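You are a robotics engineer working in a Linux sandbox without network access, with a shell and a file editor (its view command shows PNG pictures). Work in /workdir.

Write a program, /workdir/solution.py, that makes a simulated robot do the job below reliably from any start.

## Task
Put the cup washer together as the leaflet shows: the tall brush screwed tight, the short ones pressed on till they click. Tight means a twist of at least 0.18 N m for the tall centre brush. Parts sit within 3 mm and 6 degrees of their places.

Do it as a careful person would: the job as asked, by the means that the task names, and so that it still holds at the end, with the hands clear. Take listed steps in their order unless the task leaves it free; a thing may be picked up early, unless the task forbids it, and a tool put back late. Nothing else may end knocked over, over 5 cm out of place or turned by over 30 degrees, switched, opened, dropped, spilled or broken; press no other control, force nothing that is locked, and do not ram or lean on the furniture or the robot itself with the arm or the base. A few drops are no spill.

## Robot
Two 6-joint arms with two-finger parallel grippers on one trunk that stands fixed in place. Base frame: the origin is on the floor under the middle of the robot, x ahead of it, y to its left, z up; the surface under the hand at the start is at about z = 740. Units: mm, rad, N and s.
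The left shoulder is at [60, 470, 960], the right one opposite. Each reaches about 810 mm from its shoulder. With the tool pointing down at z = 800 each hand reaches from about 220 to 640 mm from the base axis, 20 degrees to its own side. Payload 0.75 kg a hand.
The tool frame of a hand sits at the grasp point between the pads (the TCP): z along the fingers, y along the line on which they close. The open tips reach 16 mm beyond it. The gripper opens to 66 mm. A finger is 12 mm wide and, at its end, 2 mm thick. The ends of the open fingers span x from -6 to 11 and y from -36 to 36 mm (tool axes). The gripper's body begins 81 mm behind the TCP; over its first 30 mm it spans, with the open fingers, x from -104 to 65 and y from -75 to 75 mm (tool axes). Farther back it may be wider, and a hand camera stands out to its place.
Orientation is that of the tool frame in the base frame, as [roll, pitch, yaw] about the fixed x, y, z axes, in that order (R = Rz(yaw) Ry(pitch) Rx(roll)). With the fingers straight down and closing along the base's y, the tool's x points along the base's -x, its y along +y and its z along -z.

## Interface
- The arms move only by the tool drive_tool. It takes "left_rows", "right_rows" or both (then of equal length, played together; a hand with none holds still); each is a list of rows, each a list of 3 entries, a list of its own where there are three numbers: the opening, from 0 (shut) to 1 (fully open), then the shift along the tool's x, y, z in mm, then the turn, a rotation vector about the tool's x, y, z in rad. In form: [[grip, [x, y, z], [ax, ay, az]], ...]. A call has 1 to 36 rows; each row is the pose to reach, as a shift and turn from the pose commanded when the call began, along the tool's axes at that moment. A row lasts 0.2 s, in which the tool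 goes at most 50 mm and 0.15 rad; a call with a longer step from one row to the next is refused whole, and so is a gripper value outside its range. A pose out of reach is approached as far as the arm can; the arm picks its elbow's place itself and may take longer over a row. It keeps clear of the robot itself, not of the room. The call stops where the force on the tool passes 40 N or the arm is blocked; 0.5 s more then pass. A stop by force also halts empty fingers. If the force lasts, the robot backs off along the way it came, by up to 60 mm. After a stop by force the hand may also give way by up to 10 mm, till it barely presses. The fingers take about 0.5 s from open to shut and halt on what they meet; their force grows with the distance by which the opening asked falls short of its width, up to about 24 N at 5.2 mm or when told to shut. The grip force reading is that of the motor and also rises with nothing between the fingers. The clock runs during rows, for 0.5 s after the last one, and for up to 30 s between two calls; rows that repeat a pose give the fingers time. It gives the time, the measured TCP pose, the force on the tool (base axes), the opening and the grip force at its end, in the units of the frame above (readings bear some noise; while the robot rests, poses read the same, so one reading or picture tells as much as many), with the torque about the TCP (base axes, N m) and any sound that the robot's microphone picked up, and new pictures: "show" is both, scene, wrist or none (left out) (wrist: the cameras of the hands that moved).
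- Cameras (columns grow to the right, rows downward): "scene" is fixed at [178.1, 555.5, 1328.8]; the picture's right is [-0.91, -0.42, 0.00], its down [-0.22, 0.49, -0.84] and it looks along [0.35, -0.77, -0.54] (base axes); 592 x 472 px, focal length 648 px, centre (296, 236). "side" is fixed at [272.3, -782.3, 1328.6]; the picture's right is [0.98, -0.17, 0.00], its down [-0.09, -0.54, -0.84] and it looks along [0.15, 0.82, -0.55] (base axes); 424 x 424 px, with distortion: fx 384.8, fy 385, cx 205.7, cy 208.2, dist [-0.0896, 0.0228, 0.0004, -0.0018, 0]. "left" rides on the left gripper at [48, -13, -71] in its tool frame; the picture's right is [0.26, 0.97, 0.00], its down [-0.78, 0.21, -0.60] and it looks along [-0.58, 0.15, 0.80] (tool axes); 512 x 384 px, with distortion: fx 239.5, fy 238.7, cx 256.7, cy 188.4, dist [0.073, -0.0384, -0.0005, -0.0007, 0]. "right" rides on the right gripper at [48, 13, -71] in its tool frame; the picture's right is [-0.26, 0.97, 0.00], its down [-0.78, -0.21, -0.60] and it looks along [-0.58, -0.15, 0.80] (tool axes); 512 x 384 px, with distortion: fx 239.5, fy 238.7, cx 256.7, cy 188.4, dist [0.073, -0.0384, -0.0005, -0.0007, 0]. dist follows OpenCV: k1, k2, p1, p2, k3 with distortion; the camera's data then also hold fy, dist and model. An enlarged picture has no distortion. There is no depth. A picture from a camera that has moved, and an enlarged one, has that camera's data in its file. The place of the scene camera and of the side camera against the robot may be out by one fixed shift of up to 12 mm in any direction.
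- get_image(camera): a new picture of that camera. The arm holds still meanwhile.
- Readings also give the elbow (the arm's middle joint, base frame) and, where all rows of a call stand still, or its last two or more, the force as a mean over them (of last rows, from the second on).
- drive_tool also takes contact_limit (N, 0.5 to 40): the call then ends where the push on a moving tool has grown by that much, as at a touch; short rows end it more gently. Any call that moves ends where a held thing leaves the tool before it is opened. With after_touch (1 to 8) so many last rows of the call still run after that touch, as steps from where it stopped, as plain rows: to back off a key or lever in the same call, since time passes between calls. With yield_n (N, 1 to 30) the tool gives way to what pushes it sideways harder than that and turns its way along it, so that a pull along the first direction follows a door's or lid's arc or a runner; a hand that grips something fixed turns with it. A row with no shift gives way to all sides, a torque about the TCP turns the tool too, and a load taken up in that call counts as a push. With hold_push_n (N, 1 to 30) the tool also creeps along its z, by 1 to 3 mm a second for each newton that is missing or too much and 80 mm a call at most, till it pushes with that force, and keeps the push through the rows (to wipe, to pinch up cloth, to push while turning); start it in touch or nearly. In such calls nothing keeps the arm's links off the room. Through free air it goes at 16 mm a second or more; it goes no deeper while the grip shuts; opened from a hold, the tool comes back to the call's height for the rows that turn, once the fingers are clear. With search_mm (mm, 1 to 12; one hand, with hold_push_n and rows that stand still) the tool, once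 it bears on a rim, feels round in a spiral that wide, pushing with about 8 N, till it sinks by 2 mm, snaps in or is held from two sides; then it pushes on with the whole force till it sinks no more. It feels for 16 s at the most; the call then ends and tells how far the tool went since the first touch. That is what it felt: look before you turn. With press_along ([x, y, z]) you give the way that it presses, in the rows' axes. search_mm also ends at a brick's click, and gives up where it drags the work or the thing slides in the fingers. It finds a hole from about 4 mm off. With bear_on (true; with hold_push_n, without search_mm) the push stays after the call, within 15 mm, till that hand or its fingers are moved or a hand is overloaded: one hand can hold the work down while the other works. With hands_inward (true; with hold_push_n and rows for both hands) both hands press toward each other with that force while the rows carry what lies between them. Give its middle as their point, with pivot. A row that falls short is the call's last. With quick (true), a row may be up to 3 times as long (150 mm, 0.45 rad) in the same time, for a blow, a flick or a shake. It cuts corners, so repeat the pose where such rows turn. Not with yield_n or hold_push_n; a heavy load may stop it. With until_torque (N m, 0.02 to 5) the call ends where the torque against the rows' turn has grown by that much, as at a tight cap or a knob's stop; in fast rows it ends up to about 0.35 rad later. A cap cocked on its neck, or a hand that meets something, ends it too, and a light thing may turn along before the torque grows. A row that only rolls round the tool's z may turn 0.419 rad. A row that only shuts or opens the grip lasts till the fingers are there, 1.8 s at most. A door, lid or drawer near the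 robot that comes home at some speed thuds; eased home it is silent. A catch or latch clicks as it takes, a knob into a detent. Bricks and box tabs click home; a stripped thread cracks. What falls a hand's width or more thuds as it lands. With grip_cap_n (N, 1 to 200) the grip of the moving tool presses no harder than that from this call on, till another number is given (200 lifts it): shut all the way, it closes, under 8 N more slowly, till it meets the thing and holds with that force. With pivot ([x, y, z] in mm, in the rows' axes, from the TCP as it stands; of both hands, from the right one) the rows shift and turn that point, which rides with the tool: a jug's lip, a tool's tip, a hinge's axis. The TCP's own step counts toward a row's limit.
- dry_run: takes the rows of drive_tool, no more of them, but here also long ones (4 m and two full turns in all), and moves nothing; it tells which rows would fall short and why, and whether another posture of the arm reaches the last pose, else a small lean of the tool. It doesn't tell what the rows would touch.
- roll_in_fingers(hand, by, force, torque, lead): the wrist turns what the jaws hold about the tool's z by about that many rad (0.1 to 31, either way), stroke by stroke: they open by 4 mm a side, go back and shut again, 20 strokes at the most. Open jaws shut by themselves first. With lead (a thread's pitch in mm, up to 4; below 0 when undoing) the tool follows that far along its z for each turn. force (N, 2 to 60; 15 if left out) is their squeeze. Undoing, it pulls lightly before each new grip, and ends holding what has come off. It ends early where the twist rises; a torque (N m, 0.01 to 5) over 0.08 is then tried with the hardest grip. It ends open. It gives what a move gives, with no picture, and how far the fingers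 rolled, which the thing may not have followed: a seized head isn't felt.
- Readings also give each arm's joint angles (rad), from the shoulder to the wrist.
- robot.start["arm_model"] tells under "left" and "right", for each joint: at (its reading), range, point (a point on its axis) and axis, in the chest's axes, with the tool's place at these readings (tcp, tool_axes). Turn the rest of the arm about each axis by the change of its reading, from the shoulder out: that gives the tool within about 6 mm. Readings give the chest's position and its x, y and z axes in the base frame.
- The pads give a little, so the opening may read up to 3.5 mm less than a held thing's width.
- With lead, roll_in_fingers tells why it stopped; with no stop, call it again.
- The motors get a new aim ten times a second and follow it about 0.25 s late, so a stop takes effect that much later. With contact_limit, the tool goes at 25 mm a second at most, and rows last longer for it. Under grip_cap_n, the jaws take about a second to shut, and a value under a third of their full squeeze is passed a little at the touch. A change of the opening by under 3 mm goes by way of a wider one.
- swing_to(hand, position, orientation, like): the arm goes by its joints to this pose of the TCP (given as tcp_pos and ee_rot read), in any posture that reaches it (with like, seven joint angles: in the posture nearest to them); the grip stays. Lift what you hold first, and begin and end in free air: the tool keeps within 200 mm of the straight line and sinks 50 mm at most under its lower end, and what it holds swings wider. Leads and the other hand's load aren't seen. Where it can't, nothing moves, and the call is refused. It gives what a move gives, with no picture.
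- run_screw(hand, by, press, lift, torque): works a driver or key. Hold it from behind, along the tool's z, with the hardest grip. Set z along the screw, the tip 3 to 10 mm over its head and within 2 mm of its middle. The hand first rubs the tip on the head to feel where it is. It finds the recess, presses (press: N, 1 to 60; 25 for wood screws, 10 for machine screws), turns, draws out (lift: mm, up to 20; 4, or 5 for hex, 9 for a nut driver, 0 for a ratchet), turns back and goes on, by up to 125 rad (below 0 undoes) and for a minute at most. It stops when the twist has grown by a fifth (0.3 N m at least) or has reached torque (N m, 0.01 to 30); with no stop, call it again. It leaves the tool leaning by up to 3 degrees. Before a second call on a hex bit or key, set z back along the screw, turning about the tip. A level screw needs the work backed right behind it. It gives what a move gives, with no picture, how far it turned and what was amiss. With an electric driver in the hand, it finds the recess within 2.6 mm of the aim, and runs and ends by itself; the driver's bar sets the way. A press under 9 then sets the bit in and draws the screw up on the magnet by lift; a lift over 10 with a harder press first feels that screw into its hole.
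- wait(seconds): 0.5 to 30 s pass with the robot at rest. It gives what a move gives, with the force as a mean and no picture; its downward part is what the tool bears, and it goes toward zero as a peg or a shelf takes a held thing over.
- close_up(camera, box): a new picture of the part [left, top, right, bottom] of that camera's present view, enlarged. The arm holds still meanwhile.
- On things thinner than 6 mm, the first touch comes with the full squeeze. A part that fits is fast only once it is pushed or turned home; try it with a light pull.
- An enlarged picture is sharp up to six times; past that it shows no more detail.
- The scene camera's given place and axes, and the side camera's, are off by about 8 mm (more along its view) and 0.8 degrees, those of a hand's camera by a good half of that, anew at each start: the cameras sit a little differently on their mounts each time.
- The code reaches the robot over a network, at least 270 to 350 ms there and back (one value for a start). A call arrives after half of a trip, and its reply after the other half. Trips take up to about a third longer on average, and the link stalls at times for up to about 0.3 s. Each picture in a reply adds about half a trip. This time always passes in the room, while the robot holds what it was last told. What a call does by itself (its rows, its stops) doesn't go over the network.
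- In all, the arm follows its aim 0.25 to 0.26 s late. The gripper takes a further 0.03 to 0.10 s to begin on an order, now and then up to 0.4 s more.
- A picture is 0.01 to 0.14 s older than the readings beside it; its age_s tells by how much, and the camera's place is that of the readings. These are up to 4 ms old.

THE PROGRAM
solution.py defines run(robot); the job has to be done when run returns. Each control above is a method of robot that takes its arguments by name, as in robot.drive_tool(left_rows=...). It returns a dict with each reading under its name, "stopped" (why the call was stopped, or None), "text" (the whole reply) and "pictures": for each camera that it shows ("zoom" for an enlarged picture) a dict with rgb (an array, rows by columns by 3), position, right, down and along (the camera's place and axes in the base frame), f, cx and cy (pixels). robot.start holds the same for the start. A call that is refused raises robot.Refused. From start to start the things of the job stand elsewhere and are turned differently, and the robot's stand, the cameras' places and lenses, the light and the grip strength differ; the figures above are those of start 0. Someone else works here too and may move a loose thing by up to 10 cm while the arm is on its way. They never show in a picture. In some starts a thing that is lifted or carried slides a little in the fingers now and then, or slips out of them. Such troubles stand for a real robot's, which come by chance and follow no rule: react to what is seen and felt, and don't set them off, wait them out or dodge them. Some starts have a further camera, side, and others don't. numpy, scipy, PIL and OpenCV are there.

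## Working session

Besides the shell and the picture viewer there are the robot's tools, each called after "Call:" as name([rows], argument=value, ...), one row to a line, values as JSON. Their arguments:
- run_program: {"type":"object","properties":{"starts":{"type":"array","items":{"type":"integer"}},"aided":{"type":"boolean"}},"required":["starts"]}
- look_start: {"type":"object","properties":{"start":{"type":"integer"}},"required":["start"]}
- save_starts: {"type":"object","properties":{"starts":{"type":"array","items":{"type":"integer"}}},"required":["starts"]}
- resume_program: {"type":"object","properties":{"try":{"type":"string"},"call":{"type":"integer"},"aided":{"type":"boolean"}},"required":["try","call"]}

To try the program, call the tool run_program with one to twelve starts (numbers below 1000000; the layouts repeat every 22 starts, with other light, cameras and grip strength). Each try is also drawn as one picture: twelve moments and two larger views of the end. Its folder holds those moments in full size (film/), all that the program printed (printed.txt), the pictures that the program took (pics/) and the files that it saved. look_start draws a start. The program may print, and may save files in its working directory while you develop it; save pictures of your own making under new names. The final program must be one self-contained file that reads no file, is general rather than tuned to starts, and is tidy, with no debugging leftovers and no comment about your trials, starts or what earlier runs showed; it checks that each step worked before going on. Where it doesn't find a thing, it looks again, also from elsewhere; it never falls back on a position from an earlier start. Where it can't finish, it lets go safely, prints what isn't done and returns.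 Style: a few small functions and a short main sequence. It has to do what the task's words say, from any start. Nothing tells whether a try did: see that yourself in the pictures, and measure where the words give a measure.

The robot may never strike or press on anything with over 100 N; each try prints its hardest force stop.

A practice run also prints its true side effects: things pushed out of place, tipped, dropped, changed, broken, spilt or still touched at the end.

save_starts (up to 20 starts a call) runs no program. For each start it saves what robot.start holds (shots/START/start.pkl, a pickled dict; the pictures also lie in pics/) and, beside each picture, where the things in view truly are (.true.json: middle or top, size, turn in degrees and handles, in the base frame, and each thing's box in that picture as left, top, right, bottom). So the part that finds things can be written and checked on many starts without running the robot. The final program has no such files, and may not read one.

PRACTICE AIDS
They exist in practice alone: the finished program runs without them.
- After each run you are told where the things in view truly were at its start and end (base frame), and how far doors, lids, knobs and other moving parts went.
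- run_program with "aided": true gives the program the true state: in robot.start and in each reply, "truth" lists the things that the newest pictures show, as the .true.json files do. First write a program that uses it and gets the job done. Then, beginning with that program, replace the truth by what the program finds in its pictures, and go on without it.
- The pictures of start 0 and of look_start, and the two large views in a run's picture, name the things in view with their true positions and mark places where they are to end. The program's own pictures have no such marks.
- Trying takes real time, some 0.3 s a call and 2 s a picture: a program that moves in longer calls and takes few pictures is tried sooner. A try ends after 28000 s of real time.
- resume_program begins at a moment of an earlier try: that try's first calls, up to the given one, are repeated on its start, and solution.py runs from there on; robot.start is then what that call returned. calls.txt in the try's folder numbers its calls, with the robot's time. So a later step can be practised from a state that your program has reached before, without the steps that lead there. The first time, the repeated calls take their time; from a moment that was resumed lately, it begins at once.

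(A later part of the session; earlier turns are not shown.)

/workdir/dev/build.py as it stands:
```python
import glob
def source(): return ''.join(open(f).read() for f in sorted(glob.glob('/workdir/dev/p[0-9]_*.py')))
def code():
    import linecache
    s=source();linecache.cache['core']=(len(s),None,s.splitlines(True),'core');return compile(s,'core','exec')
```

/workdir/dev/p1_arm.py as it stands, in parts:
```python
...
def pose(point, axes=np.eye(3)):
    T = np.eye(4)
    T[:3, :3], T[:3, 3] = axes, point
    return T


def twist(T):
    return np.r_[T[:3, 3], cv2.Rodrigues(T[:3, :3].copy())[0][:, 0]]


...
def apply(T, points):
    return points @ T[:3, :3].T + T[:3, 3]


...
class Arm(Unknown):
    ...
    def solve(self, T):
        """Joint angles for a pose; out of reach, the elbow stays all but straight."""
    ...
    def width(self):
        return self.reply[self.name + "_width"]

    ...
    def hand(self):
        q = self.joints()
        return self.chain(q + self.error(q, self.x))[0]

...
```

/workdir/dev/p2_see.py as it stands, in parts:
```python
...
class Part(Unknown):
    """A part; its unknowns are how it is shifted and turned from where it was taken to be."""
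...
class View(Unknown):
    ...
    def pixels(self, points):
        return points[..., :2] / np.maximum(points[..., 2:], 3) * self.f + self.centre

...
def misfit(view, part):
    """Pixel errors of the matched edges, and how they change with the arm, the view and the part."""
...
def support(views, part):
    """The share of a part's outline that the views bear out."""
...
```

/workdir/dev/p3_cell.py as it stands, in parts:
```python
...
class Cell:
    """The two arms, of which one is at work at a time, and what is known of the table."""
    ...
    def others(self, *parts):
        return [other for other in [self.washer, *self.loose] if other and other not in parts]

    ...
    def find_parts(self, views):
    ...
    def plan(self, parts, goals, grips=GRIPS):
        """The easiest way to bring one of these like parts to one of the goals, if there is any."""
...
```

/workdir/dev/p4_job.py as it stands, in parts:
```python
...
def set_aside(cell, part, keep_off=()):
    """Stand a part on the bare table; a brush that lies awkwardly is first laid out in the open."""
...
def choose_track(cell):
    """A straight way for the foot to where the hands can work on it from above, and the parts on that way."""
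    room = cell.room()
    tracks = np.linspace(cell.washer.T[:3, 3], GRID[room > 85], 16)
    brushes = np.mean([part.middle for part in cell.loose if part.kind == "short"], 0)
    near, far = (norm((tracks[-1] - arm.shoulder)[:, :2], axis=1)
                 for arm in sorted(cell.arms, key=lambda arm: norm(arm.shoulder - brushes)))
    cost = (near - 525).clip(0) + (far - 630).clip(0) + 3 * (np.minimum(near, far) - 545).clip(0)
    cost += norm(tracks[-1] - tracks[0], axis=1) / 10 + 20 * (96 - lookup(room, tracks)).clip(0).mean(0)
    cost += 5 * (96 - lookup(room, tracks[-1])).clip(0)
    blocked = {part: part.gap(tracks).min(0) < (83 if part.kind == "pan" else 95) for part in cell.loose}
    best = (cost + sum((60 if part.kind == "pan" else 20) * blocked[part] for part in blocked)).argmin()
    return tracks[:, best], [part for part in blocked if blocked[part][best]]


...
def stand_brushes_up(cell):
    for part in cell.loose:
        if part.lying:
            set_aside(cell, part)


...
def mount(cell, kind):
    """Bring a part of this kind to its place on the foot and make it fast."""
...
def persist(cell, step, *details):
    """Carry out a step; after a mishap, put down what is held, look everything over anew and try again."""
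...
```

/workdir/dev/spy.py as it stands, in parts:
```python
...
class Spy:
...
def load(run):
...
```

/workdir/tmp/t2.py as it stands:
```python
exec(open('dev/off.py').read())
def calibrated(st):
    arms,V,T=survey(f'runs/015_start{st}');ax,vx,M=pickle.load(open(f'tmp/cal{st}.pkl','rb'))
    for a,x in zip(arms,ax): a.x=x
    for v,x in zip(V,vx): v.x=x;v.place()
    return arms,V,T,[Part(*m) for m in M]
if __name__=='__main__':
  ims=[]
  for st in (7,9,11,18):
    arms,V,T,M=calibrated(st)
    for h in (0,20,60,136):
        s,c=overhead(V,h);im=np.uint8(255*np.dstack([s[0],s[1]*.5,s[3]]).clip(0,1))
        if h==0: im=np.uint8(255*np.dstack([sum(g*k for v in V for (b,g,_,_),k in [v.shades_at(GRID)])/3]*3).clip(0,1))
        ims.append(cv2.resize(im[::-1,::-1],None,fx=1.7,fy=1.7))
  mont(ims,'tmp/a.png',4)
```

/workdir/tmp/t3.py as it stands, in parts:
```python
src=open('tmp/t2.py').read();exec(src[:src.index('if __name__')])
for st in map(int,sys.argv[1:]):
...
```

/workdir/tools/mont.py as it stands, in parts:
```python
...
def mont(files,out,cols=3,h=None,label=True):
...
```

```bash
cd /workdir && export OMP_NUM_THREADS=1 OPENBLAS_NUM_THREADS=1; cat > tmp/t5.py <<'E'
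src=open('tmp/t2.py').read();exec(src[:src.index('if __name__')])
def show(p):
    if not p: print('   no plan');return
    A,B=p.part.T@p.hold,p.goal@p.hold
    print('  ',p.part.kind,p.arm.name,'eff %.2f'%p.effort,'w',p.grip.width,A[:3,3].round(),'->',B[:3,3].round(),'tilt %.2f %.2f'%(np.arccos(-A[2,2]),np.arccos(-B[2,2])),p.arm.solve(A)[2:],p.arm.solve(B)[2:],'%.0fs'%(time.time()-t0))
Cell.use=lambda s,a:None
Cell.pick=lambda s,p:(show(p),setattr(s,'held',p))
Cell.set_down=lambda s,g:s.held.part.put(g,FLAT)
Cell.inspect=Cell.refit=lambda *a:None
ims=[]
for st in map(int,sys.argv[2:]):
    arms,V,T,M=calibrated(st);t0=time.time();c=Cell(arms[0].robot);c.arms=arms
    c.find_parts(V);print('start',st,round(time.time()-t0),[(p.kind,round(support(V,p),2)) for p in c.others()])
    im=cv2.applyColorMap(np.uint8(c.relief*1.4),cv2.COLORMAP_JET);im[c.relief==0]=0
    track,way=choose_track(c);print('  track',track[0],track[-1],[p.kind for p in way],[norm((track[-1]-a.shoulder)[:2]).round() for a in arms])
    try:
        for p in way: set_aside(c,p,[Part('foot',pose(q)) for q in track])
        show(c.plan([c.washer],[pose(track[-1])]));c.washer.put(pose(track[-1],c.washer.T[:3,:3]),FLAT)
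        stand_brushes_up(c)
        for p in c.others(): im[abs(p.gap(GRID))<2]=255
        def line_up(c,s): pass
        def slip_on(c,T): pass
        def screw_tight(c,p): pass
        Cell.release=lambda s:None
        for k in ("pan", "tall", "short", "short", "short", "short", "ring"): mount(c,k)
    except Trouble as e: print('  TROUBLE',e)
    ims.append(cv2.resize(im[::-1,::-1],None,fx=2.2,fy=2.2,interpolation=0))
mont(ims,sys.argv[1],3)
E
python tmp/t5.py tmp/a1.png 7 11 9 > tmp/o1.txt 2>&1 & python tmp/t5.py tmp/a2.png 13 4 15 > tmp/o2.txt 2>&1; wait; cat tmp/o1.txt tmp/o2.txt | sed 's/np.float64//g'; python -c "
import cv2,numpy as np;cv2.imwrite('tmp/a.png',np.vstack([cv2.imread('tmp/a1.png'),cv2.imread('tmp/a2.png')]))"
```

```text
start 7 33 [('foot', (0.59)), ('pan', (0.46)), ('ring', (0.53)), ('tall', (0.61)), ('short', (0.51)), ('short', (0.5)), ('short', (0.48)), ('short', (0.39))]
  track [491.83 -60.27 740.24] [300.  -8. 740.] ['ring', 'short'] [(535.0), (521.0)]
   ring right eff 0.42 w 5 [315. -66. 758.] -> [ 501. -298.  758.] tilt 0.00 0.00 [ 1.52 -0.    0.9   1.  ] [ 1.54 -0.    0.88  0.36] 34s
  TROUBLE I find no way to move the short brush
start 11 34 [('foot', (0.52)), ('pan', (0.33)), ('ring', (0.44)), ('tall', (0.49)), ('short', (0.44)), ('short', (0.41)), ('short', (0.38)), ('short', (0.35))]
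  track [ 539.02 -116.02  740.83] [344. -60. 740.] ['ring', 'short'] [(601.0), (499.0)]
   ring right eff 0.36 w 5 [ 362. -120.  758.] -> [ 514. -334.  758.] tilt 0.00 0.00 [1.6  0.   0.85 0.85] [ 1.54 -0.    0.89  1.08] 35s
   short right eff 1.99 w 11.6 [549. -73. 798.] -> [ 704. -456.  856.] tilt 0.60 0.60 [0.73 0.61 1.17 1.98] [ 1.17 -0.03  0.59  0.04] 36s
   foot right eff 1.87 w 7.2 [ 536. -119.  777.] -> [348. -62. 777.] tilt 0.60 0.60 [ 1.51  0.37  0.29 -0.51] [ 1.17  0.55  1.36 -2.2 ] 36s
   pan right eff 0.62 w 2.2 [ 428. -185.  762.] -> [ 399. -115.  778.] tilt 0.00 0.00 [ 1.58  0.    0.87 -1.93] [ 1.45 -0.    0.97  0.02] 36s
   tall left eff 0.88 w 26.2 [461.  60. 894.] -> [343. -59. 904.] tilt 0.30 0.30 [ 1.21  0.01  1.   -0.02] [ 1.   -0.03  1.11  0.12] 37s
   short right eff 1.23 w 11.6 [388.  56. 866.] -> [395. -60. 877.] tilt 0.31 0.30 [ 0.9   0.06  1.09 -0.2 ] [ 1.37 -0.29  1.04  1.11] 41s
   short right eff 1.24 w 11.6 [296. 101. 858.] -> [ 343. -116.  876.] tilt 0.30 0.30 [ 0.74  0.24  1.26 -0.91] [ 1.85  0.14  0.71 -0.42] 43s
   short right eff 1.62 w 11.6 [ 705. -456.  857.] -> [288. -63. 876.] tilt 0.45 0.45 [ 0.95 -0.01  0.88  0.03] [ 1.93  0.13  0.49 -0.25] 44s
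   short left eff 1.79 w 11.6 [613.  76. 866.] -> [343.  -2. 876.] tilt 0.60 0.60 [ 0.86 -0.16  0.77  0.28] [ 1.59 -0.61  0.64  1.09] 44s
   ring right eff 0.59 w 5 [ 514. -258.  758.] -> [305. -22. 874.] tilt 0.00 0.00 [ 1.39 -0.    0.96 -0.35] [ 1.26 -0.    1.25  0.28] 44s
start 9 23 [('foot', (0.57)), ('pan', (0.46)), ('ring', (0.5)), ('tall', (0.55)), ('short', (0.48)), ('short', (0.42)), ('short', (0.37)), ('short', (0.37))]
  track [524.63 -37.15 740.13] [380.  36. 740.] ['ring', 'short'] [(539.0), (599.0)]
   ring right eff 0.36 w 5 [384.  -2. 758.] -> [ 490. -246.  758.] tilt 0.00 0.00 [0.9  0.   1.21 0.22] [ 1.48 -0.    0.92  1.27] 23s
   short left eff 1.57 w 11.6 [513.  91. 856.] -> [586.  82. 857.] tilt 0.45 0.45 [ 1.34 -0.07  0.7   0.15] [ 0.86 -0.09  0.93  0.21] 24s
   foot right eff 1.59 w 7.2 [522. -40. 777.] -> [378.  32. 777.] tilt 0.60 0.60 [ 1.28 -0.01  0.38  0.02] [ 1.48  0.4   0.31 -0.55] 24s
   pan right eff 0.76 w 2.2 [ 437. -186.  762.] -> [433. -22. 778.] tilt 0.00 0.00 [ 1.55 -0.    0.89 -0.34] [0.75 0.   1.32 0.13] 25s
   tall left eff 0.27 w 26.2 [500. 168. 891.] -> [380.  36. 903.] tilt 0.00 0.00 [ 1.06  0.    1.37 -0.21] [ 0.99  0.    1.43 -0.11] 25s
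   short left eff 0.71 w 11.6 [401. 178. 864.] -> [378. -17. 876.] tilt 0.15 0.15 [ 1.75 -0.02  0.87  0.09] [ 0.89 -0.09  1.3   0.67] 29s
   short left eff 0.39 w 11.6 [293. 198. 855.] -> [434.  33. 875.] tilt 0.00 0.00 [ 2.02 -0.    0.91 -0.08] [ 0.7   0.    1.52 -0.82] 30s
   short left eff 1.39 w 11.6 [586.  82. 857.] -> [324.  40. 877.] tilt 0.45 0.45 [ 0.86 -0.09  0.93  0.21] [ 1.75  0.18  0.58 -0.36] 31s
   short left eff 2.34 w 11.6 [709. 175. 855.] -> [385.  94. 875.] tilt 0.80 0.80 [ 0.88  0.07  0.49 -0.09] [ 1.61 -0.93  1.08  1.95] 31s
   ring right eff 0.67 w 5 [ 490. -170.  758.] -> [340.  -1. 874.] tilt 0.00 0.00 [ 1.25 -0.    1.04 -0.18] [ 1.    0.    1.37 -1.28] 31s
start 13 21 [('foot', (0.63)), ('pan', (0.42)), ('ring', (0.48)), ('tall', (0.62)), ('short', (0.53)), ('short', (0.52)), ('short', (0.51)), ('short', (0.47))]
  track [475.45 -90.13 740.77] [332.   8. 740.] ['ring'] [(536.0), (550.0)]
   ring right eff 0.44 w 5 [312. -23. 758.] -> [ 434. -298.  758.] tilt 0.00 0.00 [ 1.32 -0.    1.    0.29] [ 1.84 -0.    0.73  1.22] 22s
   foot right eff 1.99 w 7.2 [473. -93. 777.] -> [335.   5. 777.] tilt 0.60 0.60 [ 1.66  0.66  0.26 -0.88] [ 1.2   0.68  1.1  -1.86] 22s
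   pan right eff 0.66 w 2.2 [ 371. -122.  762.] -> [396. -36. 778.] tilt 0.00 0.00 [ 1.58 -0.    0.87 -1.73] [ 1.07 -0.    1.16 -0.05] 22s
   tall left eff 0.25 w 26.2 [400. 130. 891.] -> [332.   8. 903.] tilt 0.00 0.00 [1.4  0.   1.23 0.  ] [ 1.02  0.    1.41 -0.04] 23s
   short left eff 0.72 w 11.6 [325. 132. 864.] -> [341. -44. 876.] tilt 0.15 0.15 [ 1.84  0.03  0.84 -0.15] [ 0.89 -0.05  1.28  0.35] 28s
   short left eff 0.40 w 11.6 [276. 154. 864.] -> [385.  18. 876.] tilt 0.00 0.00 [1.91 0.   0.97 0.21] [ 0.9   0.    1.42 -1.13] 30s
   short left eff 0.78 w 11.6 [542. 130. 865.] -> [278.  -1. 876.] tilt 0.15 0.15 [ 0.89 -0.02  1.25  0.18] [ 1.31  0.14  1.15 -1.02] 30s
   short left eff 0.96 w 11.6 [543.  65. 857.] -> [321.  63. 877.] tilt 0.30 0.30 [ 0.8  -0.03  1.12  0.11] [ 1.72  0.    0.75 -0.  ] 31s
   ring right eff 0.60 w 5 [ 434. -222.  758.] -> [288.  39. 874.] tilt 0.00 0.00 [ 1.67 -0.    0.82 -0.2 ] [ 0.9  -0.    1.42  0.18] 31s
start 4 23 [('foot', (0.56)), ('pan', (0.39)), ('ring', (0.47)), ('tall', (0.58)), ('short', (0.48)), ('short', (0.48)), ('short', (0.44)), ('short', (0.37))]
  track [532.95 -10.18 740.29] [364.  44. 740.] ['ring'] [(523.0), (597.0)]
   ring right eff 0.38 w 5 [356. -16. 758.] -> [ 530. -238.  758.] tilt 0.00 0.00 [1.12 0.   1.1  0.98] [ 1.25 -0.    1.04  1.24] 23s
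   foot right eff 1.59 w 7.2 [530. -13. 777.] -> [362.  40. 777.] tilt 0.60 0.60 [ 1.12  0.05  0.47 -0.07] [ 1.5   0.34  0.3  -0.47] 24s
   pan right eff 0.65 w 2.2 [ 463. -212.  761.] -> [420. -11. 778.] tilt 0.00 0.00 [ 1.51  0.    0.91 -0.35] [0.74 0.   1.32 0.11] 24s
   tall left eff 0.26 w 26.2 [456. 164. 892.] -> [364.  44. 903.] tilt 0.00 0.00 [1.29 0.   1.28 0.13] [1.11 0.   1.38 0.21] 24s
   short left eff 0.40 w 11.6 [314. 162. 864.] -> [365. -10. 875.] tilt 0.00 0.00 [ 1.84  0.    1.   -0.1 ] [0.77 0.   1.48 0.55] 29s
   short left eff 0.38 w 11.6 [376. 204. 856.] -> [418.  44. 875.] tilt 0.00 0.00 [ 1.78  0.    0.99 -0.31] [ 0.9   0.    1.42 -0.89] 32s
   short left eff 0.38 w 11.6 [515. 214. 857.] -> [310.  43. 876.] tilt 0.00 0.00 [1.2  0.   1.25 0.27] [ 1.34  0.    1.22 -1.05] 33s
   short left eff 0.66 w 11.6 [539. 142. 865.] -> [363.  99. 876.] tilt 0.15 0.15 [ 0.97 -0.03  1.22  0.2 ] [ 1.59 -0.05  0.97  0.32] 33s
   ring right eff 0.68 w 5 [ 530. -162.  758.] -> [326.   5. 874.] tilt 0.00 0.00 [ 0.96 -0.    1.18 -0.21] [ 1.01  0.    1.36 -1.31] 33s
start 15 22 [('foot', (0.53)), ('pan', (0.4)), ('ring', (0.47)), ('tall', (0.51)), ('short', (0.52)), ('short', (0.5)), ('short', (0.5)), ('short', (0.48))]
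  track [546.51 -75.08 740.43] [344.  -8. 740.] ['ring'] [(556.0), (542.0)]
   ring right eff 0.37 w 5 [359. -65. 758.] -> [ 494. -286.  758.] tilt 0.00 0.00 [1.38 0.   0.97 0.92] [ 1.55 -0.    0.88  1.19] 23s
   foot right eff 1.85 w 7.2 [544. -78. 777.] -> [347. -11. 777.] tilt 0.60 0.60 [ 1.33  0.24  0.38 -0.36] [ 1.22  0.68  1.11 -1.89] 23s
   pan right eff 0.62 w 2.2 [ 425. -137.  762.] -> [400. -62. 778.] tilt 0.00 0.00 [ 1.43 -0.    0.95 -1.73] [ 1.2  -0.    1.1   0.07] 23s
   tall left eff 0.31 w 26.2 [459. 114. 891.] -> [344.  -8. 903.] tilt 0.00 0.00 [ 1.06  0.    1.38 -0.34] [0.85 0.   1.49 0.12] 24s
   short left eff 0.77 w 11.6 [384. 114. 865.] -> [397.  -7. 876.] tilt 0.15 0.15 [ 1.6   0.01  0.93 -0.06] [ 0.8   0.13  1.39 -1.04] 28s
   short left eff 0.82 w 11.6 [533. 115. 865.] -> [345. -61. 876.] tilt 0.15 0.15 [ 0.87  0.04  1.26 -0.27] [ 0.69 -0.07  1.38  0.5 ] 30s
   short left eff 0.53 w 11.6 [274. 145. 856.] -> [290.  -9. 875.] tilt 0.00 0.00 [ 1.89  0.    0.96 -0.99] [ 1.11  0.    1.32 -1.15] 31s
   short left eff 1.33 w 11.6 [599. 117. 865.] -> [341.  49. 877.] tilt 0.45 0.45 [ 0.93  0.12  0.92 -0.27] [ 1.75 -0.16  0.57  0.32] 31s
   ring right eff 0.62 w 5 [ 494. -210.  758.] -> [305.  29. 874.] tilt 0.00 0.00 [ 1.36 -0.    0.98 -0.25] [ 0.91 -0.    1.41  0.31] 31s
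```

View /workdir/tmp/a.png

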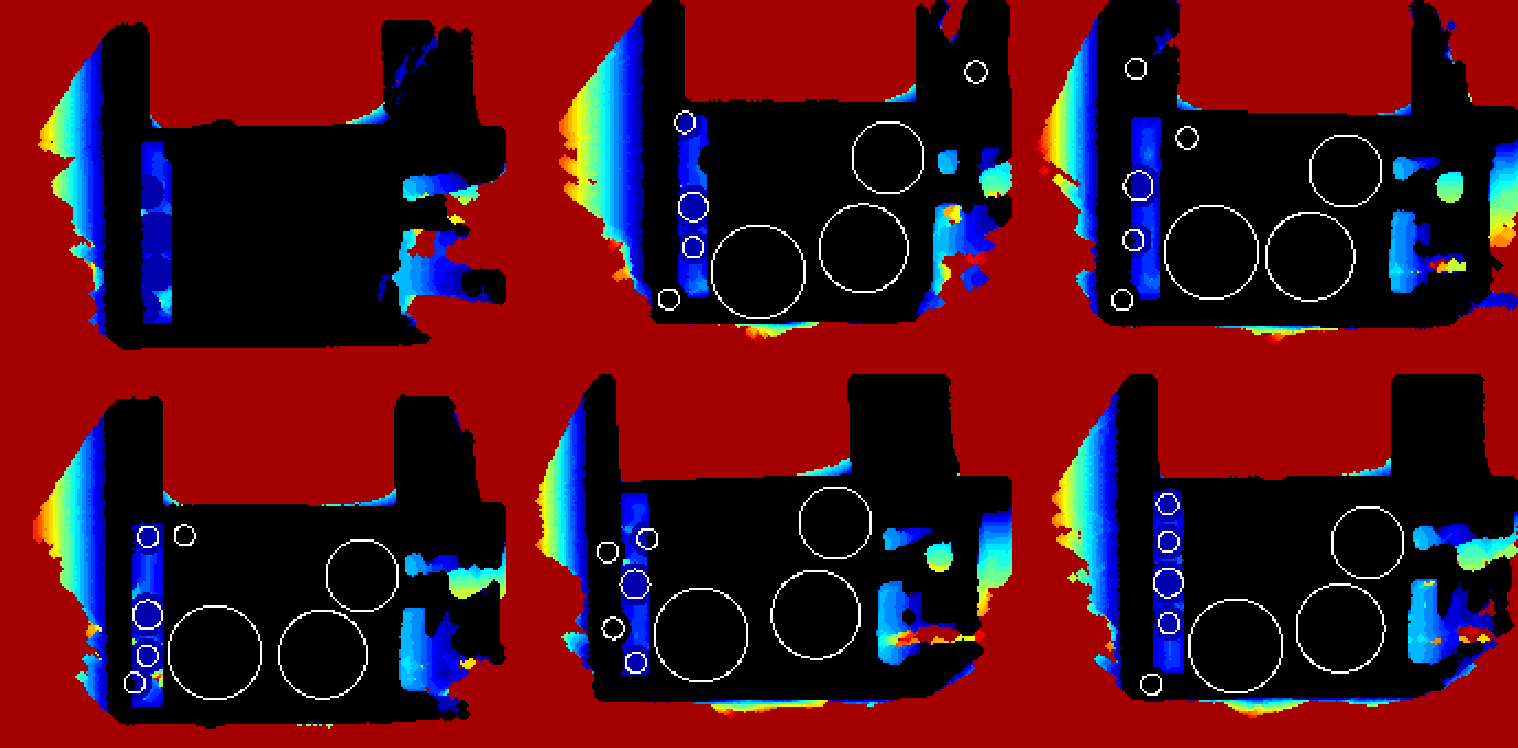

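```bash
cd /workdir && python - <<'E'
s=open('dev/p4_job.py').read()
s=s.replace('''    blocked = {part: part.gap(tracks).min(0) < (83 if part.kind == "pan" else 95) for part in cell.loose}
''','''    blocked = {part: part.gap(tracks).min(0) < np.clip(part.gap(tracks[0]) - 1, 82, 82 if part.kind == "pan" else 97)
               for part in cell.loose}
''')
open('dev/p4_job.py','w').write(s)
E
cat > dev/dbg.py <<'E'
# exec'd after the real source: adds logging against the truth
import spy,time,traceback,pickle
np.set_printoptions(precision=1,suppress=True,linewidth=220)
KINDS={'cup washer foot':'foot','splash pan':'pan','tie ring':'ring','tall centre brush':'tall','short side brush':'short'}
_S={}
def _true(kind,near):
    ts=[t for t in (_S['r'].truth or []) if KINDS.get(t['name'])==kind]
    return min(ts,key=lambda t:norm(t['centre']-near)) if ts else None
def _mid(p): return apply(p.T,SHAPES[p.kind][:,5].max()/2*Z)
def _err(p):
    t=_true(p.kind,_mid(p))
    return '%s %s tilt %.1f'%(p.kind,_mid(p),np.degrees(np.arccos(min(1,p.T[2,2]))))+(' err %s truetilt %s'%(_mid(p)-t['centre'],t.get('tilt')) if t else '')
def _say(*a): print('#%d t=%.0f'%(_S['r'].n,_S['r'].t),*a)
def _draw(view,parts,name):
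    z=2;im=cv2.resize((view.rgb[...,::-1]*(.7+.3*view.open[...,None])).astype(np.uint8),None,fx=z,fy=z,interpolation=cv2.INTER_CUBIC)
    for part in parts:
        if part in view.edges:
            e=misfit(view,part)[0]*norm(part.middle-view.T[:3,3])/view.f;uv=view.pixels(apply(view.back@part.T,view.edges[part][0]))
            for p,r in zip(uv,e): cv2.circle(im,tuple(np.int32((p+.5)*z)),3,(0,255,0) if abs(r)<.7 else (0,0,255),-1)
    cv2.imwrite(name,im)
def _wrap(owner,name,before=None,after=None):
    f=getattr(owner,name) if owner else globals()[name]
    def g(*a,**k):
        if before: before(*a,**k)
        r=None
        try:
            r=f(*a,**k);return r
        finally:
            if after: after(r,*a,**k)
    if owner: setattr(owner,name,g)
    else: globals()[name]=g
def _refit(r,c,views,parts,*a):
    for p in parts: _say('  refit',len(views),_err(p),'sup %.2f'%support(views,p),'x',p.x[:3],np.degrees(p.x[3:]))
    for k,v in enumerate(views): _draw(v,parts,'fit_%04d_%d.jpg'%(_S['r'].n,k))
_wrap(Cell,'refit',after=_refit)
def _found(r,c,views):
    for p in c.others(): _say('  found',_err(p),'sup %.2f'%support(views,p))
    for a in c.arms: print('     ',np.degrees(a.x[:10]),a.x[10:13],np.degrees(a.x[13:]))
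_wrap(Cell,'find_parts',after=_found)
def _plan(c,p):
    A,B=p.part.T@p.hold,p.goal@p.hold
    _say('GRASP',p.part.kind,p.arm.name,'eff %.2f'%p.effort,A[:3,3].round(),'->',B[:3,3].round(),'tilt %.2f %.2f'%(np.arccos(-A[2,2]),np.arccos(-B[2,2])))
_wrap(Cell,'grasp',_plan,lambda r,c,p:_say('  width',c.arm.width(),c.arm.reply[c.arm.name+'_finger_force'],'off',twist(inv(p.part.T@p.hold)@c.arm.hand())*[1,1,1,57,57,57]))
_wrap(Arm,'feel',after=lambda r,a,T,back,d,**k:_say('  feel',list(d)[-1],'short %.1f'%(r or 0),(a.hand()-T)[:3,3],'w',a.width()))
_wrap(Arm,'press',after=lambda r,a,n:_say('  press',n,a.hand()[:3,3],repr(a.heard[:30])))
_wrap(None,'stroke',after=lambda r,a,t:_say('  stroke',np.round(t[-11:],2).tolist(),a.hand()[:3,3],a.width()))
_wrap(None,'drag',after=lambda r,a,s:_say('  dragged',s,a.hand()[:3,3],a.width()))
def _keep(c,step,*d):
    _say('STEP',step.__name__,*d,'real %.0f'%(time.time()-_S['t0']));_S['c']=c
    if c.washer: pickle.dump(([(a.x,a.command,a.grip) for a in c.arms],c.arms.index(c.arm),[(p.kind,p.T,p.spread,p.tubes) for p in c.others()],c.relief,c.stock),open('state_%d.pkl'%_S['r'].n,'wb'))
_wrap(None,'persist',_keep)
_run=run
def run(robot):
    _S['r']=spy.Spy(robot);_S['t0']=time.time()
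    try:
        if globals().get('RESUME'):
            c=Cell(_S['r']);A,k,P,c.relief,c.stock=pickle.load(open(RESUME,'rb'));c.calibrated=True
            for a,v in zip(c.arms,A): a.x,a.command,a.grip=v
            c.arm=c.arms[k];c.washer,*c.loose=[Part(*p) for p in P]
            for kind in ("pan","tall","short","short","short","short","ring")[-len(c.stock):][:globals().get('STEPS',9)]: persist(c,mount,kind)
        else: _run(_S['r'])
    except BaseException: traceback.print_exc(file=__import__('sys').stdout)
    _say('END real %.0f'%(time.time()-_S['t0']))
if globals().get('MISHAPS') is not None:
    def _count(*a):
        _S['m']=_S.get('m',-(not globals().get('RESUME')))+1
        if _S['m']>MISHAPS: raise SystemExit
    _wrap(Cell,'survey',_count)
E
cat > solution.py <<'E'
import sys
sys.path.insert(0,'/workdir/dev')
import build
MISHAPS=0
exec(build.code())
exec(open('/workdir/dev/dbg.py').read())
E
```

```text
(no output)
```

Call:
run_program(starts=[4], aided=true)

```text
start 4: the program ran to its end; ended at 1282 s after 598 calls; force stops 0; side effects: none; picture: runs/016_start4/film.png
truly, at the start (base frame, mm): cup washer foot middle [535.0, -15.0, 759.0], turned -90.0 degrees; splash pan middle [402.0, -168.0, 749.0], turned -83.0 degrees; tie ring middle [358.0, 35.0, 746.0], turned -45.0 degrees; tall centre brush middle [460.0, 160.0, 821.0], turned 90.0 degrees; short side brush middle [318.0, 160.0, 806.0], turned 90.0 degrees; short side brush middle [381.0, 201.0, 798.0], turned -119.0 degrees; short side brush middle [520.0, 210.0, 798.0], turned 176.0 degrees; short side brush middle [543.0, 136.0, 806.0], turned 85.0 degrees; brush rack middle [460.0, 160.0, 750.0], turned -90.0 degrees; noodle box middle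 [385.0, -300.0, 757.0], turned -2.0 degrees; mustard tub middle [535.0, -300.0, 760.0], turned -90.0 degrees; broth pack middle [365.0, -395.0, 772.0], turned -84.0 degrees; kimchi jar middle [500.0, -390.0, 770.0], turned -90.0 degrees; cup washer leaflet middle [745.0, -21.0, 873.0], turned -89.0 degrees
truly, at the end (base frame, mm): cup washer foot middle [372.0, 42.0, 759.0], turned -90.0 degrees; splash pan middle [372.0, 42.0, 765.0], turned -89.0 degrees; tie ring middle [574.0, -173.0, 746.0], turned -88.0 degrees; tall centre brush middle [372.0, 42.0, 833.0], turned 58.0 degrees; short side brush middle [372.0, -12.0, 818.0], turned 47.0 degrees; short side brush middle [426.0, 42.0, 819.0], turned -97.0 degrees; short side brush middle [318.0, 41.0, 819.0], turned -142.0 degrees; short side brush middle [372.0, 96.0, 818.0], turned 62.0 degrees; mustard tub middle [535.0, -300.0, 760.0], turned -90.0 degrees; kimchi jar middle [500.0, -390.0, 770.0], turned -90.0 degrees; noodle box middle [385.0, -300.0, 757.0], turned -2.0 degrees; broth pack middle [365.0, -395.0, 772.0], turned -84.0 degrees; cup washer leaflet middle [745.0, -21.0, 873.0], turned -89.0 degrees; brown carton left top flap middle [540.0, -540.0, 748.0], turned to 0.0 degrees (shut 90.0, open 0.0); brown carton left wall middle [450.0, -540.0, 748.0], turned to 2.0 degrees (shut 90.0, open 0.0); brown carton front top flap middle [544.0, -575.0, 742.0], turned to 0.0 degrees (shut 90.0, open 0.0)
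truly, parts that move: brown carton left bottom flap turns from 90 (shut) to 0 (open) degrees: 0 at the start, 0 to 0 on the way, 0 at the end; brown carton left wall turns from 90 (shut) to 0 (open) degrees: 2 at the start, 2 to 2 on the way, 2 at the end; brown carton left top flap turns from 90 (shut) to 0 (open) degrees: 0 at the start, 0 to 0 on the way, 0 at the end; brown carton back bottom flap turns from 90 (shut) to 0 (open) degrees: 0 at the start, 0 to 0 on the way, 0 at the end; brown carton front bottom flap turns from 90 (shut) to 0 (open) degrees: 0 at the start, 0 to 0 on the way, 0 at the end; brown carton front top flap turns from 90 (shut) to 0 (open) degrees: 0 at the start, 0 to 0 on the way, 0 at the end
```

```bash
cd /workdir && cat runs/016*/out.txt | cut -c1-200
```

```text
#0 t=0 STEP bring_foot_near real 0
#91 t=226   found foot [533.2 -10.2 758.8] tilt 0.1 err [-1.8  4.8 -0.2] truetilt 0 sup 0.56
#91 t=226   found pan [ 401.5 -164.9  748.7] tilt 0.2 err [-0.5  3.1 -0.3] truetilt 0 sup 0.39
#91 t=226   found ring [355.3  37.8 746. ] tilt 0.1 err [-2.7  2.8  0. ] truetilt 0 sup 0.47
#91 t=226   found tall [456.3 163.9 822.4] tilt 0.2 err [-3.7  3.9  1.4] truetilt 0 sup 0.55
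#91 t=226   found short [539.6 141.2 806.3] tilt 0.1 err [-3.4  5.2  0.3] truetilt 0 sup 0.48
#91 t=226   found short [313.9 162.4 806.9] tilt 0.2 err [-4.1  2.4  0.9] truetilt 0 sup 0.46
#91 t=226   found short [515.4 213.9 799.1] tilt 0.1 err [-4.6  3.9  1.1] truetilt 0 sup 0.42
#91 t=226   found short [376.3 203.7 798.7] tilt 0.1 err [-4.7  2.7  0.7] truetilt 0 sup 0.36
      [ 1.1  0.   0.1 -1.5  1.9 -0.4 -0.   0.  -0.3 -1.6] [-1.5  1.  -0.2] [-0.1 -0.1 -0.1]
      [ 1.2  0.1  0.3 -1.9 -1.5 -3.3 -0.1  0.3 -1.2 -0.9] [ 5.1 -3.9  5.2] [-0.3 -0.3 -0.3]
#91 t=226 GRASP ring right eff 0.38 [356. -16. 758.] -> [ 530. -238.  758.] tilt 0.00 0.00
#97 t=271   refit 1 ring [354.8  37.8 747. ] tilt 0.1 err [-3.2  2.8  1. ] truetilt 0 sup 0.63 x [ 0.1 -0.4  1. ] [ 0.1  0.1 -0.2]
#99 t=274   refit 1 ring [354.7  37.9 747. ] tilt 0.1 err [-3.3  2.9  1. ] truetilt 0 sup 0.58 x [-0.  -0.4  1. ] [ 0.1  0.  -0.2]
#104 t=284   feel 0 short -0.8 [ 0.2  0.1 -0.8] w 26.0
#106 t=287   width 5.3 33.7 off [-0.1  0.2  0.8 -0.2 -0.1 -0.2]
#118 t=314   feel -15 short -1.0 [ 0.9  0.8 -1. ] w 5.3
#133 t=347   refit 3 ring [ 567.8 -197.9  745.6] tilt 0.1 err [-0.2  4.1 -0.4] truetilt 0 sup 0.79 x [-2.1 -0.2 -0.4] [-0.1  0.1  2.2]
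#133 t=347 GRASP foot right eff 1.59 [530. -13. 777.] -> [362.  40. 777.] tilt 0.60 0.60
#139 t=360   refit 1 foot [532.5 -10.7 758.5] tilt 0.2 err [-2.5  4.3 -0.5] truetilt 0 sup 0.76 x [-0.8 -0.3  0. ] [0.1 0.  0.9]
#141 t=363   refit 1 foot [532.7 -11.5 758.4] tilt 0.1 err [-2.3  3.5 -0.6] truetilt 0 sup 0.71 x [-0.7 -1.2 -0.1] [-0.   0.   1.1]
#146 t=373   feel 0 short -0.1 [0.6 1.  0.7] w 29.7
#148 t=375   width 7.3 32.9 off [-1.5  0.6 -0.  -0.1 -0.4  0.3]
#173 t=425   dragged [-168.6   55.5    0. ] [365.6  41.2 779. ] 7.3
#188 t=459   refit 3 foot [369.7  44.9 759.5] tilt 0.3 err [-2.3  2.9  0.5] truetilt 0 sup 0.76 x [-0.1 -0.   0.9] [ 0.2 -0.   0.4]
#188 t=459 STEP mount pan real 727
#188 t=459 GRASP pan right eff 0.67 [ 463. -212.  761.] -> [426.  -9. 779.] tilt 0.00 0.01
#194 t=474   refit 1 pan [ 401.2 -165.2  749.1] tilt 0.0 err [-0.8  2.8  0.1] truetilt 0 sup 0.71 x [-0.3 -0.1 -0.1] [ 0.  -0.   0.3]
#196 t=477   refit 1 pan [ 401.1 -165.4  749. ] tilt 0.1 err [-0.9  2.6 -0. ] truetilt 0 sup 0.67 x [-0.5 -0.2 -0.2] [-0.  -0.   0.4]
#201 t=487   feel 0 short -1.2 [-0.7  0.5 -1.2] w 24.1
#203 t=489   width 2.2 32.7 off [-0.2  0.8  1.1 -0.1 -0.1 -0.1]
#208 t=501   refit 1 pan [369.9  44.9 804. ] tilt 0.7 err [-3.1  1.9  1. ] truetilt 1 sup 0.39 x [ 0.3 -0.6 -1.3] [-0.3 -0.7 -0.3]
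#208 t=501   refit 1 foot [369.1  44.2 759.4] tilt 0.3 err [-2.9  2.2  0.4] truetilt 0 sup 0.41 x [-0.6 -0.7 -0.1] [0.  0.  0.1]
#210 t=505   feel 28 short 25.7 [ 0.  -0.4 25.7] w 2.2
#211 t=505   refit 1 pan [369.4  43.9 791.1] tilt 0.5 err [-2.6  1.9  0.1] truetilt 0 sup 0.27 x [ 0.1 -0.1 -0.2] [-0.1 -0.6 -0.4]
#211 t=505   refit 1 foot [369.1  44.2 759.4] tilt 0.3 err [-2.9  2.2  0.4] truetilt 0 sup 0.48 x [-0. -0.  0.] [-0.  0.  0.]
#213 t=509   feel 28 short 29.7 [-0.3 -0.4 29.7] w 2.2
#222 t=525   feel 0 short 3.2 [0.8 0.1 3.2] w 2.2
#224 t=529   press 3 [426.7  -8.8 780.4] ''
#239 t=560   refit 3 pan [370.2  44.5 766.9] tilt 0.2 err [-1.8  2.5  1.9] truetilt 0 sup 0.60 x [1.  0.2 1. ] [-0.4  0.1  0.1]
#239 t=560   refit 3 foot [370.2  44.6 760.2] tilt 0.3 err [-1.8  2.6  1.2] truetilt 0 sup 0.57 x [1.1 0.4 0.8] [ 0.  -0.  -0.1]
#239 t=560 STEP mount tall real 888
#239 t=560 GRASP tall left eff 0.27 [456. 164. 892.] -> [370.  44. 905.] tilt 0.00 0.01
#248 t=583   refit 1 tall [455.8 163.2 821.8] tilt 0.0 err [-4.2  3.2  0.8] truetilt 0 sup 0.82 x [-0.2 -0.8  4.3] [-0. -0. -0.]
#250 t=586   refit 1 tall [455.9 163.5 821.6] tilt 0.1 err [-4.1  3.5  0.6] truetilt 0 sup 0.82 x [-0.  -0.6  4.1] [-0.  -0.1 -0. ]
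#255 t=596   feel 0 short 0.2 [ 0.6 -0.9  0.2] w 47.8
#257 t=598   width 26.3 32.4 off [-1.1  0.2 -0.5 -0.1 -0.3  0. ]
#261 t=606   refit 1 tall [370.7  46.6 874.5] tilt 0.5 err [-3.3  3.6  0.5] truetilt 0 sup 0.69 x [ 0.5 -0.3 -0.1] [ 0.  0. -0.]
#261 t=606   refit 1 foot [368.7  45.7 759.8] tilt 0.4 err [-3.3  3.7  0.8] truetilt 0 sup 0.47 x [-1.5  1.1 -0.5] [ 0. -0.  0.]
#263 t=612   feel 20 short 19.1 [-0.1  1.  19.1] w 26.3
#264 t=612   refit 1 tall [368.6  46.5 853.7] tilt 0.7 err [-2.4  2.5 -0.3] truetilt 0 sup 0.70 x [ 0.1 -0.1 -0.2] [ 0. -0.  0.]
#264 t=612   refit 1 foot [369.3  44.1 759.2] tilt 0.4 err [-2.7  2.1  0.2] truetilt 0 sup 0.55 x [ 0.6 -1.6 -0.5] [-0. -0.  0.]
#266 t=616   feel 20 short 20.8 [-0.2  0.9 20.8] w 26.3
#273 t=628   feel 0 short 2.7 [0.6 0.3 2.7] w 26.3
#275 t=632   press 3 [369.9  43.4 907. ] ''
#283 t=646   refit 1 tall [369.7  43.8 837.7] tilt 0.4 err [-2.3  1.8  0.7] truetilt 0 sup 0.75 x [ 0.3  0.2 -0.5] [0.1 0.  0. ]
#285 t=648   refit 1 tall [369.7  43.9 837.6] tilt 0.4 err [-2.3  1.9  0.6] truetilt 0 sup 0.79 x [ 0.3  0.4 -0.6] [ 0.1 -0.   0. ]
#290 t=658   feel 0 short -1.2 [-1.2  0.7 -1.2] w 48.1
#302 t=678   stroke [0.06, 0.09, 0.07, 0.11, 0.05, 0.1, 0.07, 0.03, 0.06, 0.09] [369.7  44.2 904.5] 26.4
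#308 t=693   feel 0 short 0.8 [-0.7  0.5  0.8] w 47.5
#320 t=713   stroke [0.09, 0.05, 0.07, 0.09, 0.12, 0.05, 0.02, 0.08, 0.04, 0.03, 0.04] [369.1  44.  906.5] 26.4
#326 t=728   feel 0 short 2.4 [ 0.5 -0.3  2.4] w 48.1
#338 t=748   stroke [0.04, 0.05, 0.04, 0.07, 0.04, 0.04, 0.04, 0.08, 0.07, 0.07, 0.11] [369.9  44.1 908.2] 26.0
#344 t=763   feel 0 short 0.4 [0.3 0.1 0.4] w 48.1
#356 t=783   stroke [0.11, 0.04, 0.07, 0.07, 0.05, 0.06, 0.09, 0.04, 0.05, 0.08, 0.07] [369.6  44.  904.7] 26.5
#362 t=798   feel 0 short -0.3 [-0.3 -0.5 -0.3] w 48.3
#371 t=813   stroke [0.04, 0.05, 0.08, 0.07, 0.05, 0.0, 0.07, 0.07, 0.09, 0.14, 0.33] [369.6  44.9 903.4] 26.4
#385 t=840   refit 3 tall [369.1  43.9 833.1] tilt 0.2 err [-2.9  1.9  0.1] truetilt 0 sup 0.83 x [-0.4 -0.  -1.1] [-0.2  0.1  0. ]
#385 t=840   refit 3 foot [369.2  44.4 758.6] tilt 0.3 err [-2.8  2.4 -0.4] truetilt 0 sup 0.60 x [ 0.5 -1.3 -1.1] [-0.  -0.  -0.1]
#385 t=840 STEP mount short real 1267
#385 t=840 GRASP short left eff 0.41 [314. 162. 864.] -> [370. -10. 875.] tilt 0.00 0.01
#391 t=857   refit 1 short [315.2 160.4 802.2] tilt 0.1 err [-2.8  0.4 -3.8] truetilt 0 sup 0.45 x [-0.9  4.4  0.2] [-0.   0.1 -0. ]
#393 t=860   refit 1 short [314.4 161.8 806. ] tilt 0.1 err [-3.6  1.8 -0. ] truetilt 0 sup 0.54 x [-1.6  5.8  4. ] [-0.  0. -0.]
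#398 t=870   feel 0 short -0.8 [ 0.3 -0.2 -0.8] w 32.2
#400 t=872   width 11.7 32.7 off [ 0.1 -0.3  0.5  0.1  0.  -0. ]
#406 t=888   refit 1 short [369.9  -9.1 859.9] tilt 0.3 err [-2.1  2.9  0.9] truetilt 0 sup 0.43 x [-0.5  0.2  0.2] [ 0. -0.  0.]
#406 t=888   refit 1 foot [369.1  45.1 758.7] tilt 0.3 err [-2.9  3.1 -0.3] truetilt 0 sup 0.78 x [-0.   0.6  0.1] [-0.  -0.1 -0. ]
#408 t=893   feel 24 short 24.4 [-0.2  0.5 24.4] w 11.7
#409 t=893   refit 1 short [369.3  -8.7 842.4] tilt 0.3 err [-2.7  3.3  1.4] truetilt 0 sup 0.43 x [-0.2 -0.2  0.1] [ 0. -0. -0.]
#409 t=893   refit 1 foot [368.9  45.2 758.7] tilt 0.3 err [-3.1  3.2 -0.3] truetilt 0 sup 0.74 x [-0.2  0.1  0. ] [-0.  0.  0.]
#411 t=897   feel 24 short 27.4 [-0.3 -0.1 27.4] w 11.7
   #418 t=910.0 heard: snap
#419 t=912   feel 0 short 1.9 [-0.1 -0.1  1.9] w 11.7
#421 t=915   press 8 [370.2 -10.  876.3] ' snap'
#436 t=945   refit 3 short [370.1 -10.  817.1] tilt 0.1 err [-1.9  2.  -0.9] truetilt 0 sup 0.46 x [ 1.  -0.5 -0.9] [-0.1 -0.1 -0. ]
#436 t=945   refit 3 foot [369.2  44.7 758. ] tilt 0.2 err [-2.8  2.7 -1. ] truetilt 0 sup 0.82 x [ 0.1 -0.4 -0.7] [-0.1  0.  -0.1]
#436 t=945 STEP mount short real 1437
#436 t=945 GRASP short left eff 0.38 [376. 204. 856.] -> [423.  45. 875.] tilt 0.00 0.00
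#442 t=959   refit 1 short [376.6 203.3 798.7] tilt 0.0 err [-4.4  2.3  0.7] truetilt 0 sup 0.40 x [-7.4 -0.7 -3.3] [ 0. -0. -0.]
#444 t=961   refit 1 short [377.1 203.  798.3] tilt 0.0 err [-3.9  2.   0.3] truetilt 0 sup 0.43 x [-6.9 -1.  -3.7] [-0. -0.  0.]
#449 t=972   feel 0 short -1.0 [ 0.1 -0.  -1. ] w 31.8
#451 t=974   width 11.8 33.3 off [-0.2  0.3  0.9 -0.2 -0.2  0.3]
#457 t=990   refit 1 short [423.8  45.  858. ] tilt 0.4 err [-2.2  2.   1. ] truetilt 0 sup 0.36 x [-0.4 -0.6  0.1] [ 0. -0. -0.]
#457 t=990   refit 1 foot [369.8  45.1 758.5] tilt 0.2 err [-2.2  3.1 -0.5] truetilt 0 sup 0.61 x [0.6 0.4 0.5] [ 0.  -0.1 -0. ]
#459 t=995   feel 24 short 25.0 [-0.2 -0.2 25. ] w 11.8
#460 t=995   refit 1 short [423.6  45.3 843.2] tilt 0.2 err [-2.4  2.3  0.2] truetilt 0 sup 0.36 x [-0.  -0.1  0.1] [ 0. -0.  0.]
#460 t=995   refit 1 foot [369.4  44.4 758.6] tilt 0.2 err [-2.6  2.4 -0.4] truetilt 0 sup 0.67 x [-0.4 -0.7  0.1] [-0.  -0.   0.1]
#462 t=999   feel 24 short 25.0 [ 0.1  0.4 25. ] w 11.8
#470 t=1013   feel 0 short 1.0 [ 0.5 -0.3  1. ] w 11.8
   #471 t=1015.3 heard: snap
#472 t=1016   press 8 [423.7  45.1 874.4] ' snap'
   #474 t=1018.8 heard: pop
#487 t=1048   refit 3 short [423.7  45.1 818.6] tilt 0.6 err [-2.3  3.1 -0.4] truetilt 0 sup 0.38 x [ 0.8 -0.3  0.4] [-0.3 -0.4 -0. ]
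#487 t=1048   refit 3 foot [369.1  44.4 758.4] tilt 0.2 err [-2.9  2.4 -0.6] truetilt 0 sup 0.73 x [-0.7 -0.6 -0.1] [ 0.  -0.  -0.1]
#487 t=1048 STEP mount short real 1589
#487 t=1048 GRASP short left eff 0.38 [515. 214. 857.] -> [315.  43. 875.] tilt 0.00 0.00
#493 t=1062   refit 1 short [515.  214.3 799.7] tilt 0.1 err [-5.   4.3  1.7] truetilt 0 sup 0.44 x [-9.   6.3 -2.3] [0.  0.1 0. ]
#495 t=1065   refit 1 short [515.3 214.1 798.8] tilt 0.0 err [-4.7  4.1  0.8] truetilt 0 sup 0.48 x [-8.7  6.1 -3.2] [-0.  0. -0.]
#500 t=1075   feel 0 short -1.1 [-0.7  0.5 -1.1] w 31.5
#502 t=1078   width 11.5 33.4 off [ 0.8 -0.1  1.   0.   0.2 -0. ]
#508 t=1094   refit 1 short [314.6  43.6 861. ] tilt 0.4 err [-3.4  2.6 -0. ] truetilt 0 sup 0.26 x [ 0.1  0.6 -0. ] [-0.  0.  0.]
#508 t=1094   refit 1 foot [369.1  45.  758.5] tilt 0.2 err [-2.9  3.  -0.5] truetilt 0 sup 0.70 x [-0.   0.5  0.1] [-0.   0.  -0.1]
#510 t=1100   feel 24 short 24.7 [ 0.   0.7 24.7] w 11.6
#511 t=1100   refit 1 short [314.9  44.6 842.6] tilt 0.3 err [-3.1  1.6  0.6] truetilt 0 sup 0.29 x [-0.4 -0.  -0.1] [-0. -0. -0.]
#511 t=1100   refit 1 foot [369.3  44.2 758.4] tilt 0.2 err [-2.7  2.2 -0.6] truetilt 0 sup 0.73 x [ 0.2 -0.7 -0. ] [ 0.   0.  -0.1]
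#513 t=1104   feel 24 short 23.6 [ 0.  -0.6 23.6] w 11.6
#521 t=1118   feel 0 short 2.2 [-0.2  0.4  2.2] w 11.6
   #522 t=1119.9 heard: snap
   #523 t=1121.0 heard: pop
#523 t=1121   press 8 [314.4  43.4 876. ] ' snap pop'
#538 t=1153   refit 3 short [316.   42.3 817.8] tilt 0.0 err [-2.   1.3 -1.2] truetilt 0 sup 0.43 x [-0.5 -1.4 -0.1] [-0.1  0.2  0. ]
#538 t=1153   refit 3 foot [369.1  44.3 758.2] tilt 0.2 err [-2.9  2.3 -0.8] truetilt 0 sup 0.61 x [-0.1 -0.7 -0.3] [ 0.   0.1 -0.1]
#538 t=1153 STEP mount short real 1781
#538 t=1153 GRASP short left eff 0.66 [539. 142. 865.] -> [368.  99. 876.] tilt 0.15 0.15
#544 t=1167   refit 1 short [538.6 141.5 805. ] tilt 0.1 err [-4.4  5.5 -1. ] truetilt 0 sup 0.50 x [2.7 1.6 3. ] [ 0.1 -0.1  0. ]
#546 t=1170   refit 1 short [541.6 140.4 802.4] tilt 0.1 err [-1.4  4.4 -3.6] truetilt 0 sup 0.47 x [5.7 0.5 0.4] [ 0.1 -0.1  0. ]
#551 t=1181   feel 0 short -1.6 [ 0.2 -0.1 -1.6] w 31.8
#553 t=1183   width 11.6 33.1 off [-0.4 -0.4  0.5 -0.2 -0.   0. ]
#558 t=1197   refit 1 short [369.6  96.7 861. ] tilt 0.1 err [-2.4  0.7 -3. ] truetilt 0 sup 0.39 x [0.6 0.3 0.2] [-0.  0. -0.]
#558 t=1197   refit 1 foot [369.3  44.8 758.3] tilt 0.3 err [-2.7  2.8 -0.7] truetilt 0 sup 0.50 x [0.3 0.5 0.1] [ 0.  -0.   0.1]
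#560 t=1202   feel 24 short 23.6 [-0.1 -0.3 23.6] w 11.6
#561 t=1202   refit 1 short [368.9  98.3 841.7] tilt 0.2 err [-2.1  1.3 -2.3] truetilt 0 sup 0.39 x [0.2 0.2 0.1] [-0.  0.  0.]
#561 t=1202   refit 1 foot [369.6  44.4 758.4] tilt 0.3 err [-2.4  2.4 -0.6] truetilt 0 sup 0.50 x [ 0.2 -0.4  0.2] [0. 0. 0.]
#563 t=1206   feel 24 short 24.8 [-0.4  0.9 24.8] w 11.6
#571 t=1220   feel 0 short -1.4 [-0.   0.4 -1.4] w 11.6
   #572 t=1222.8 heard: snap
#573 t=1224   press 8 [368.   98.6 872.2] ' snap'
#587 t=1251   refit 3 short [368.2  98.6 818.3] tilt 0.7 err [-3.8  2.6  0.3] truetilt 0 sup 0.56 x [-1.5  0.2  0.1] [ 0.1  0.5 -0. ]
#587 t=1251   refit 3 foot [369.2  44.6 758.6] tilt 0.3 err [-2.8  2.6 -0.4] truetilt 0 sup 0.53 x [-0.1 -0.1  0.3] [0.1 0.  0.3]
#587 t=1251 STEP mount ring real 1961
#587 t=1251 GRASP ring right eff 0.73 [ 531. -237.  758.] -> [332.   5. 874.] tilt 0.00 0.01
#595 t=1276   refit 1 ring [ 572.1 -197.2  746.1] tilt 0.0 err [ -1.9 -24.2   0.1] truetilt 0 sup 0.09 x [-2.8  4.2  0.1] [0.  0.  0.5]
#595 t=1276   width 25.4 0.1 off [  0.7  -3.  -43.2  -0.    0.2  -1.8]
Mishap: the tie ring is not where it should be
Traceback (most recent call last):
  File "<string>", line 61, in run
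  File "core", line 1132, in run
    persist(cell, mount, kind)
    ~~~~~~~^^^^^^^^^^^^^^^^^^^
  File "<string>", line 27, in g
  File "core", line 1120, in persist
    cell.survey(12 * attempt * rot(2.4 * attempt * Z) @ X)
    ~~~~~~~~~~~^^^^^^^^^^^^^^^^^^^^^^^^^^^^^^^^^^^^^^^^^^^
  File "<string>", line 24, in g
  File "<string>", line 67, in _count
SystemExit
#598 t=1282 END real 2005
```

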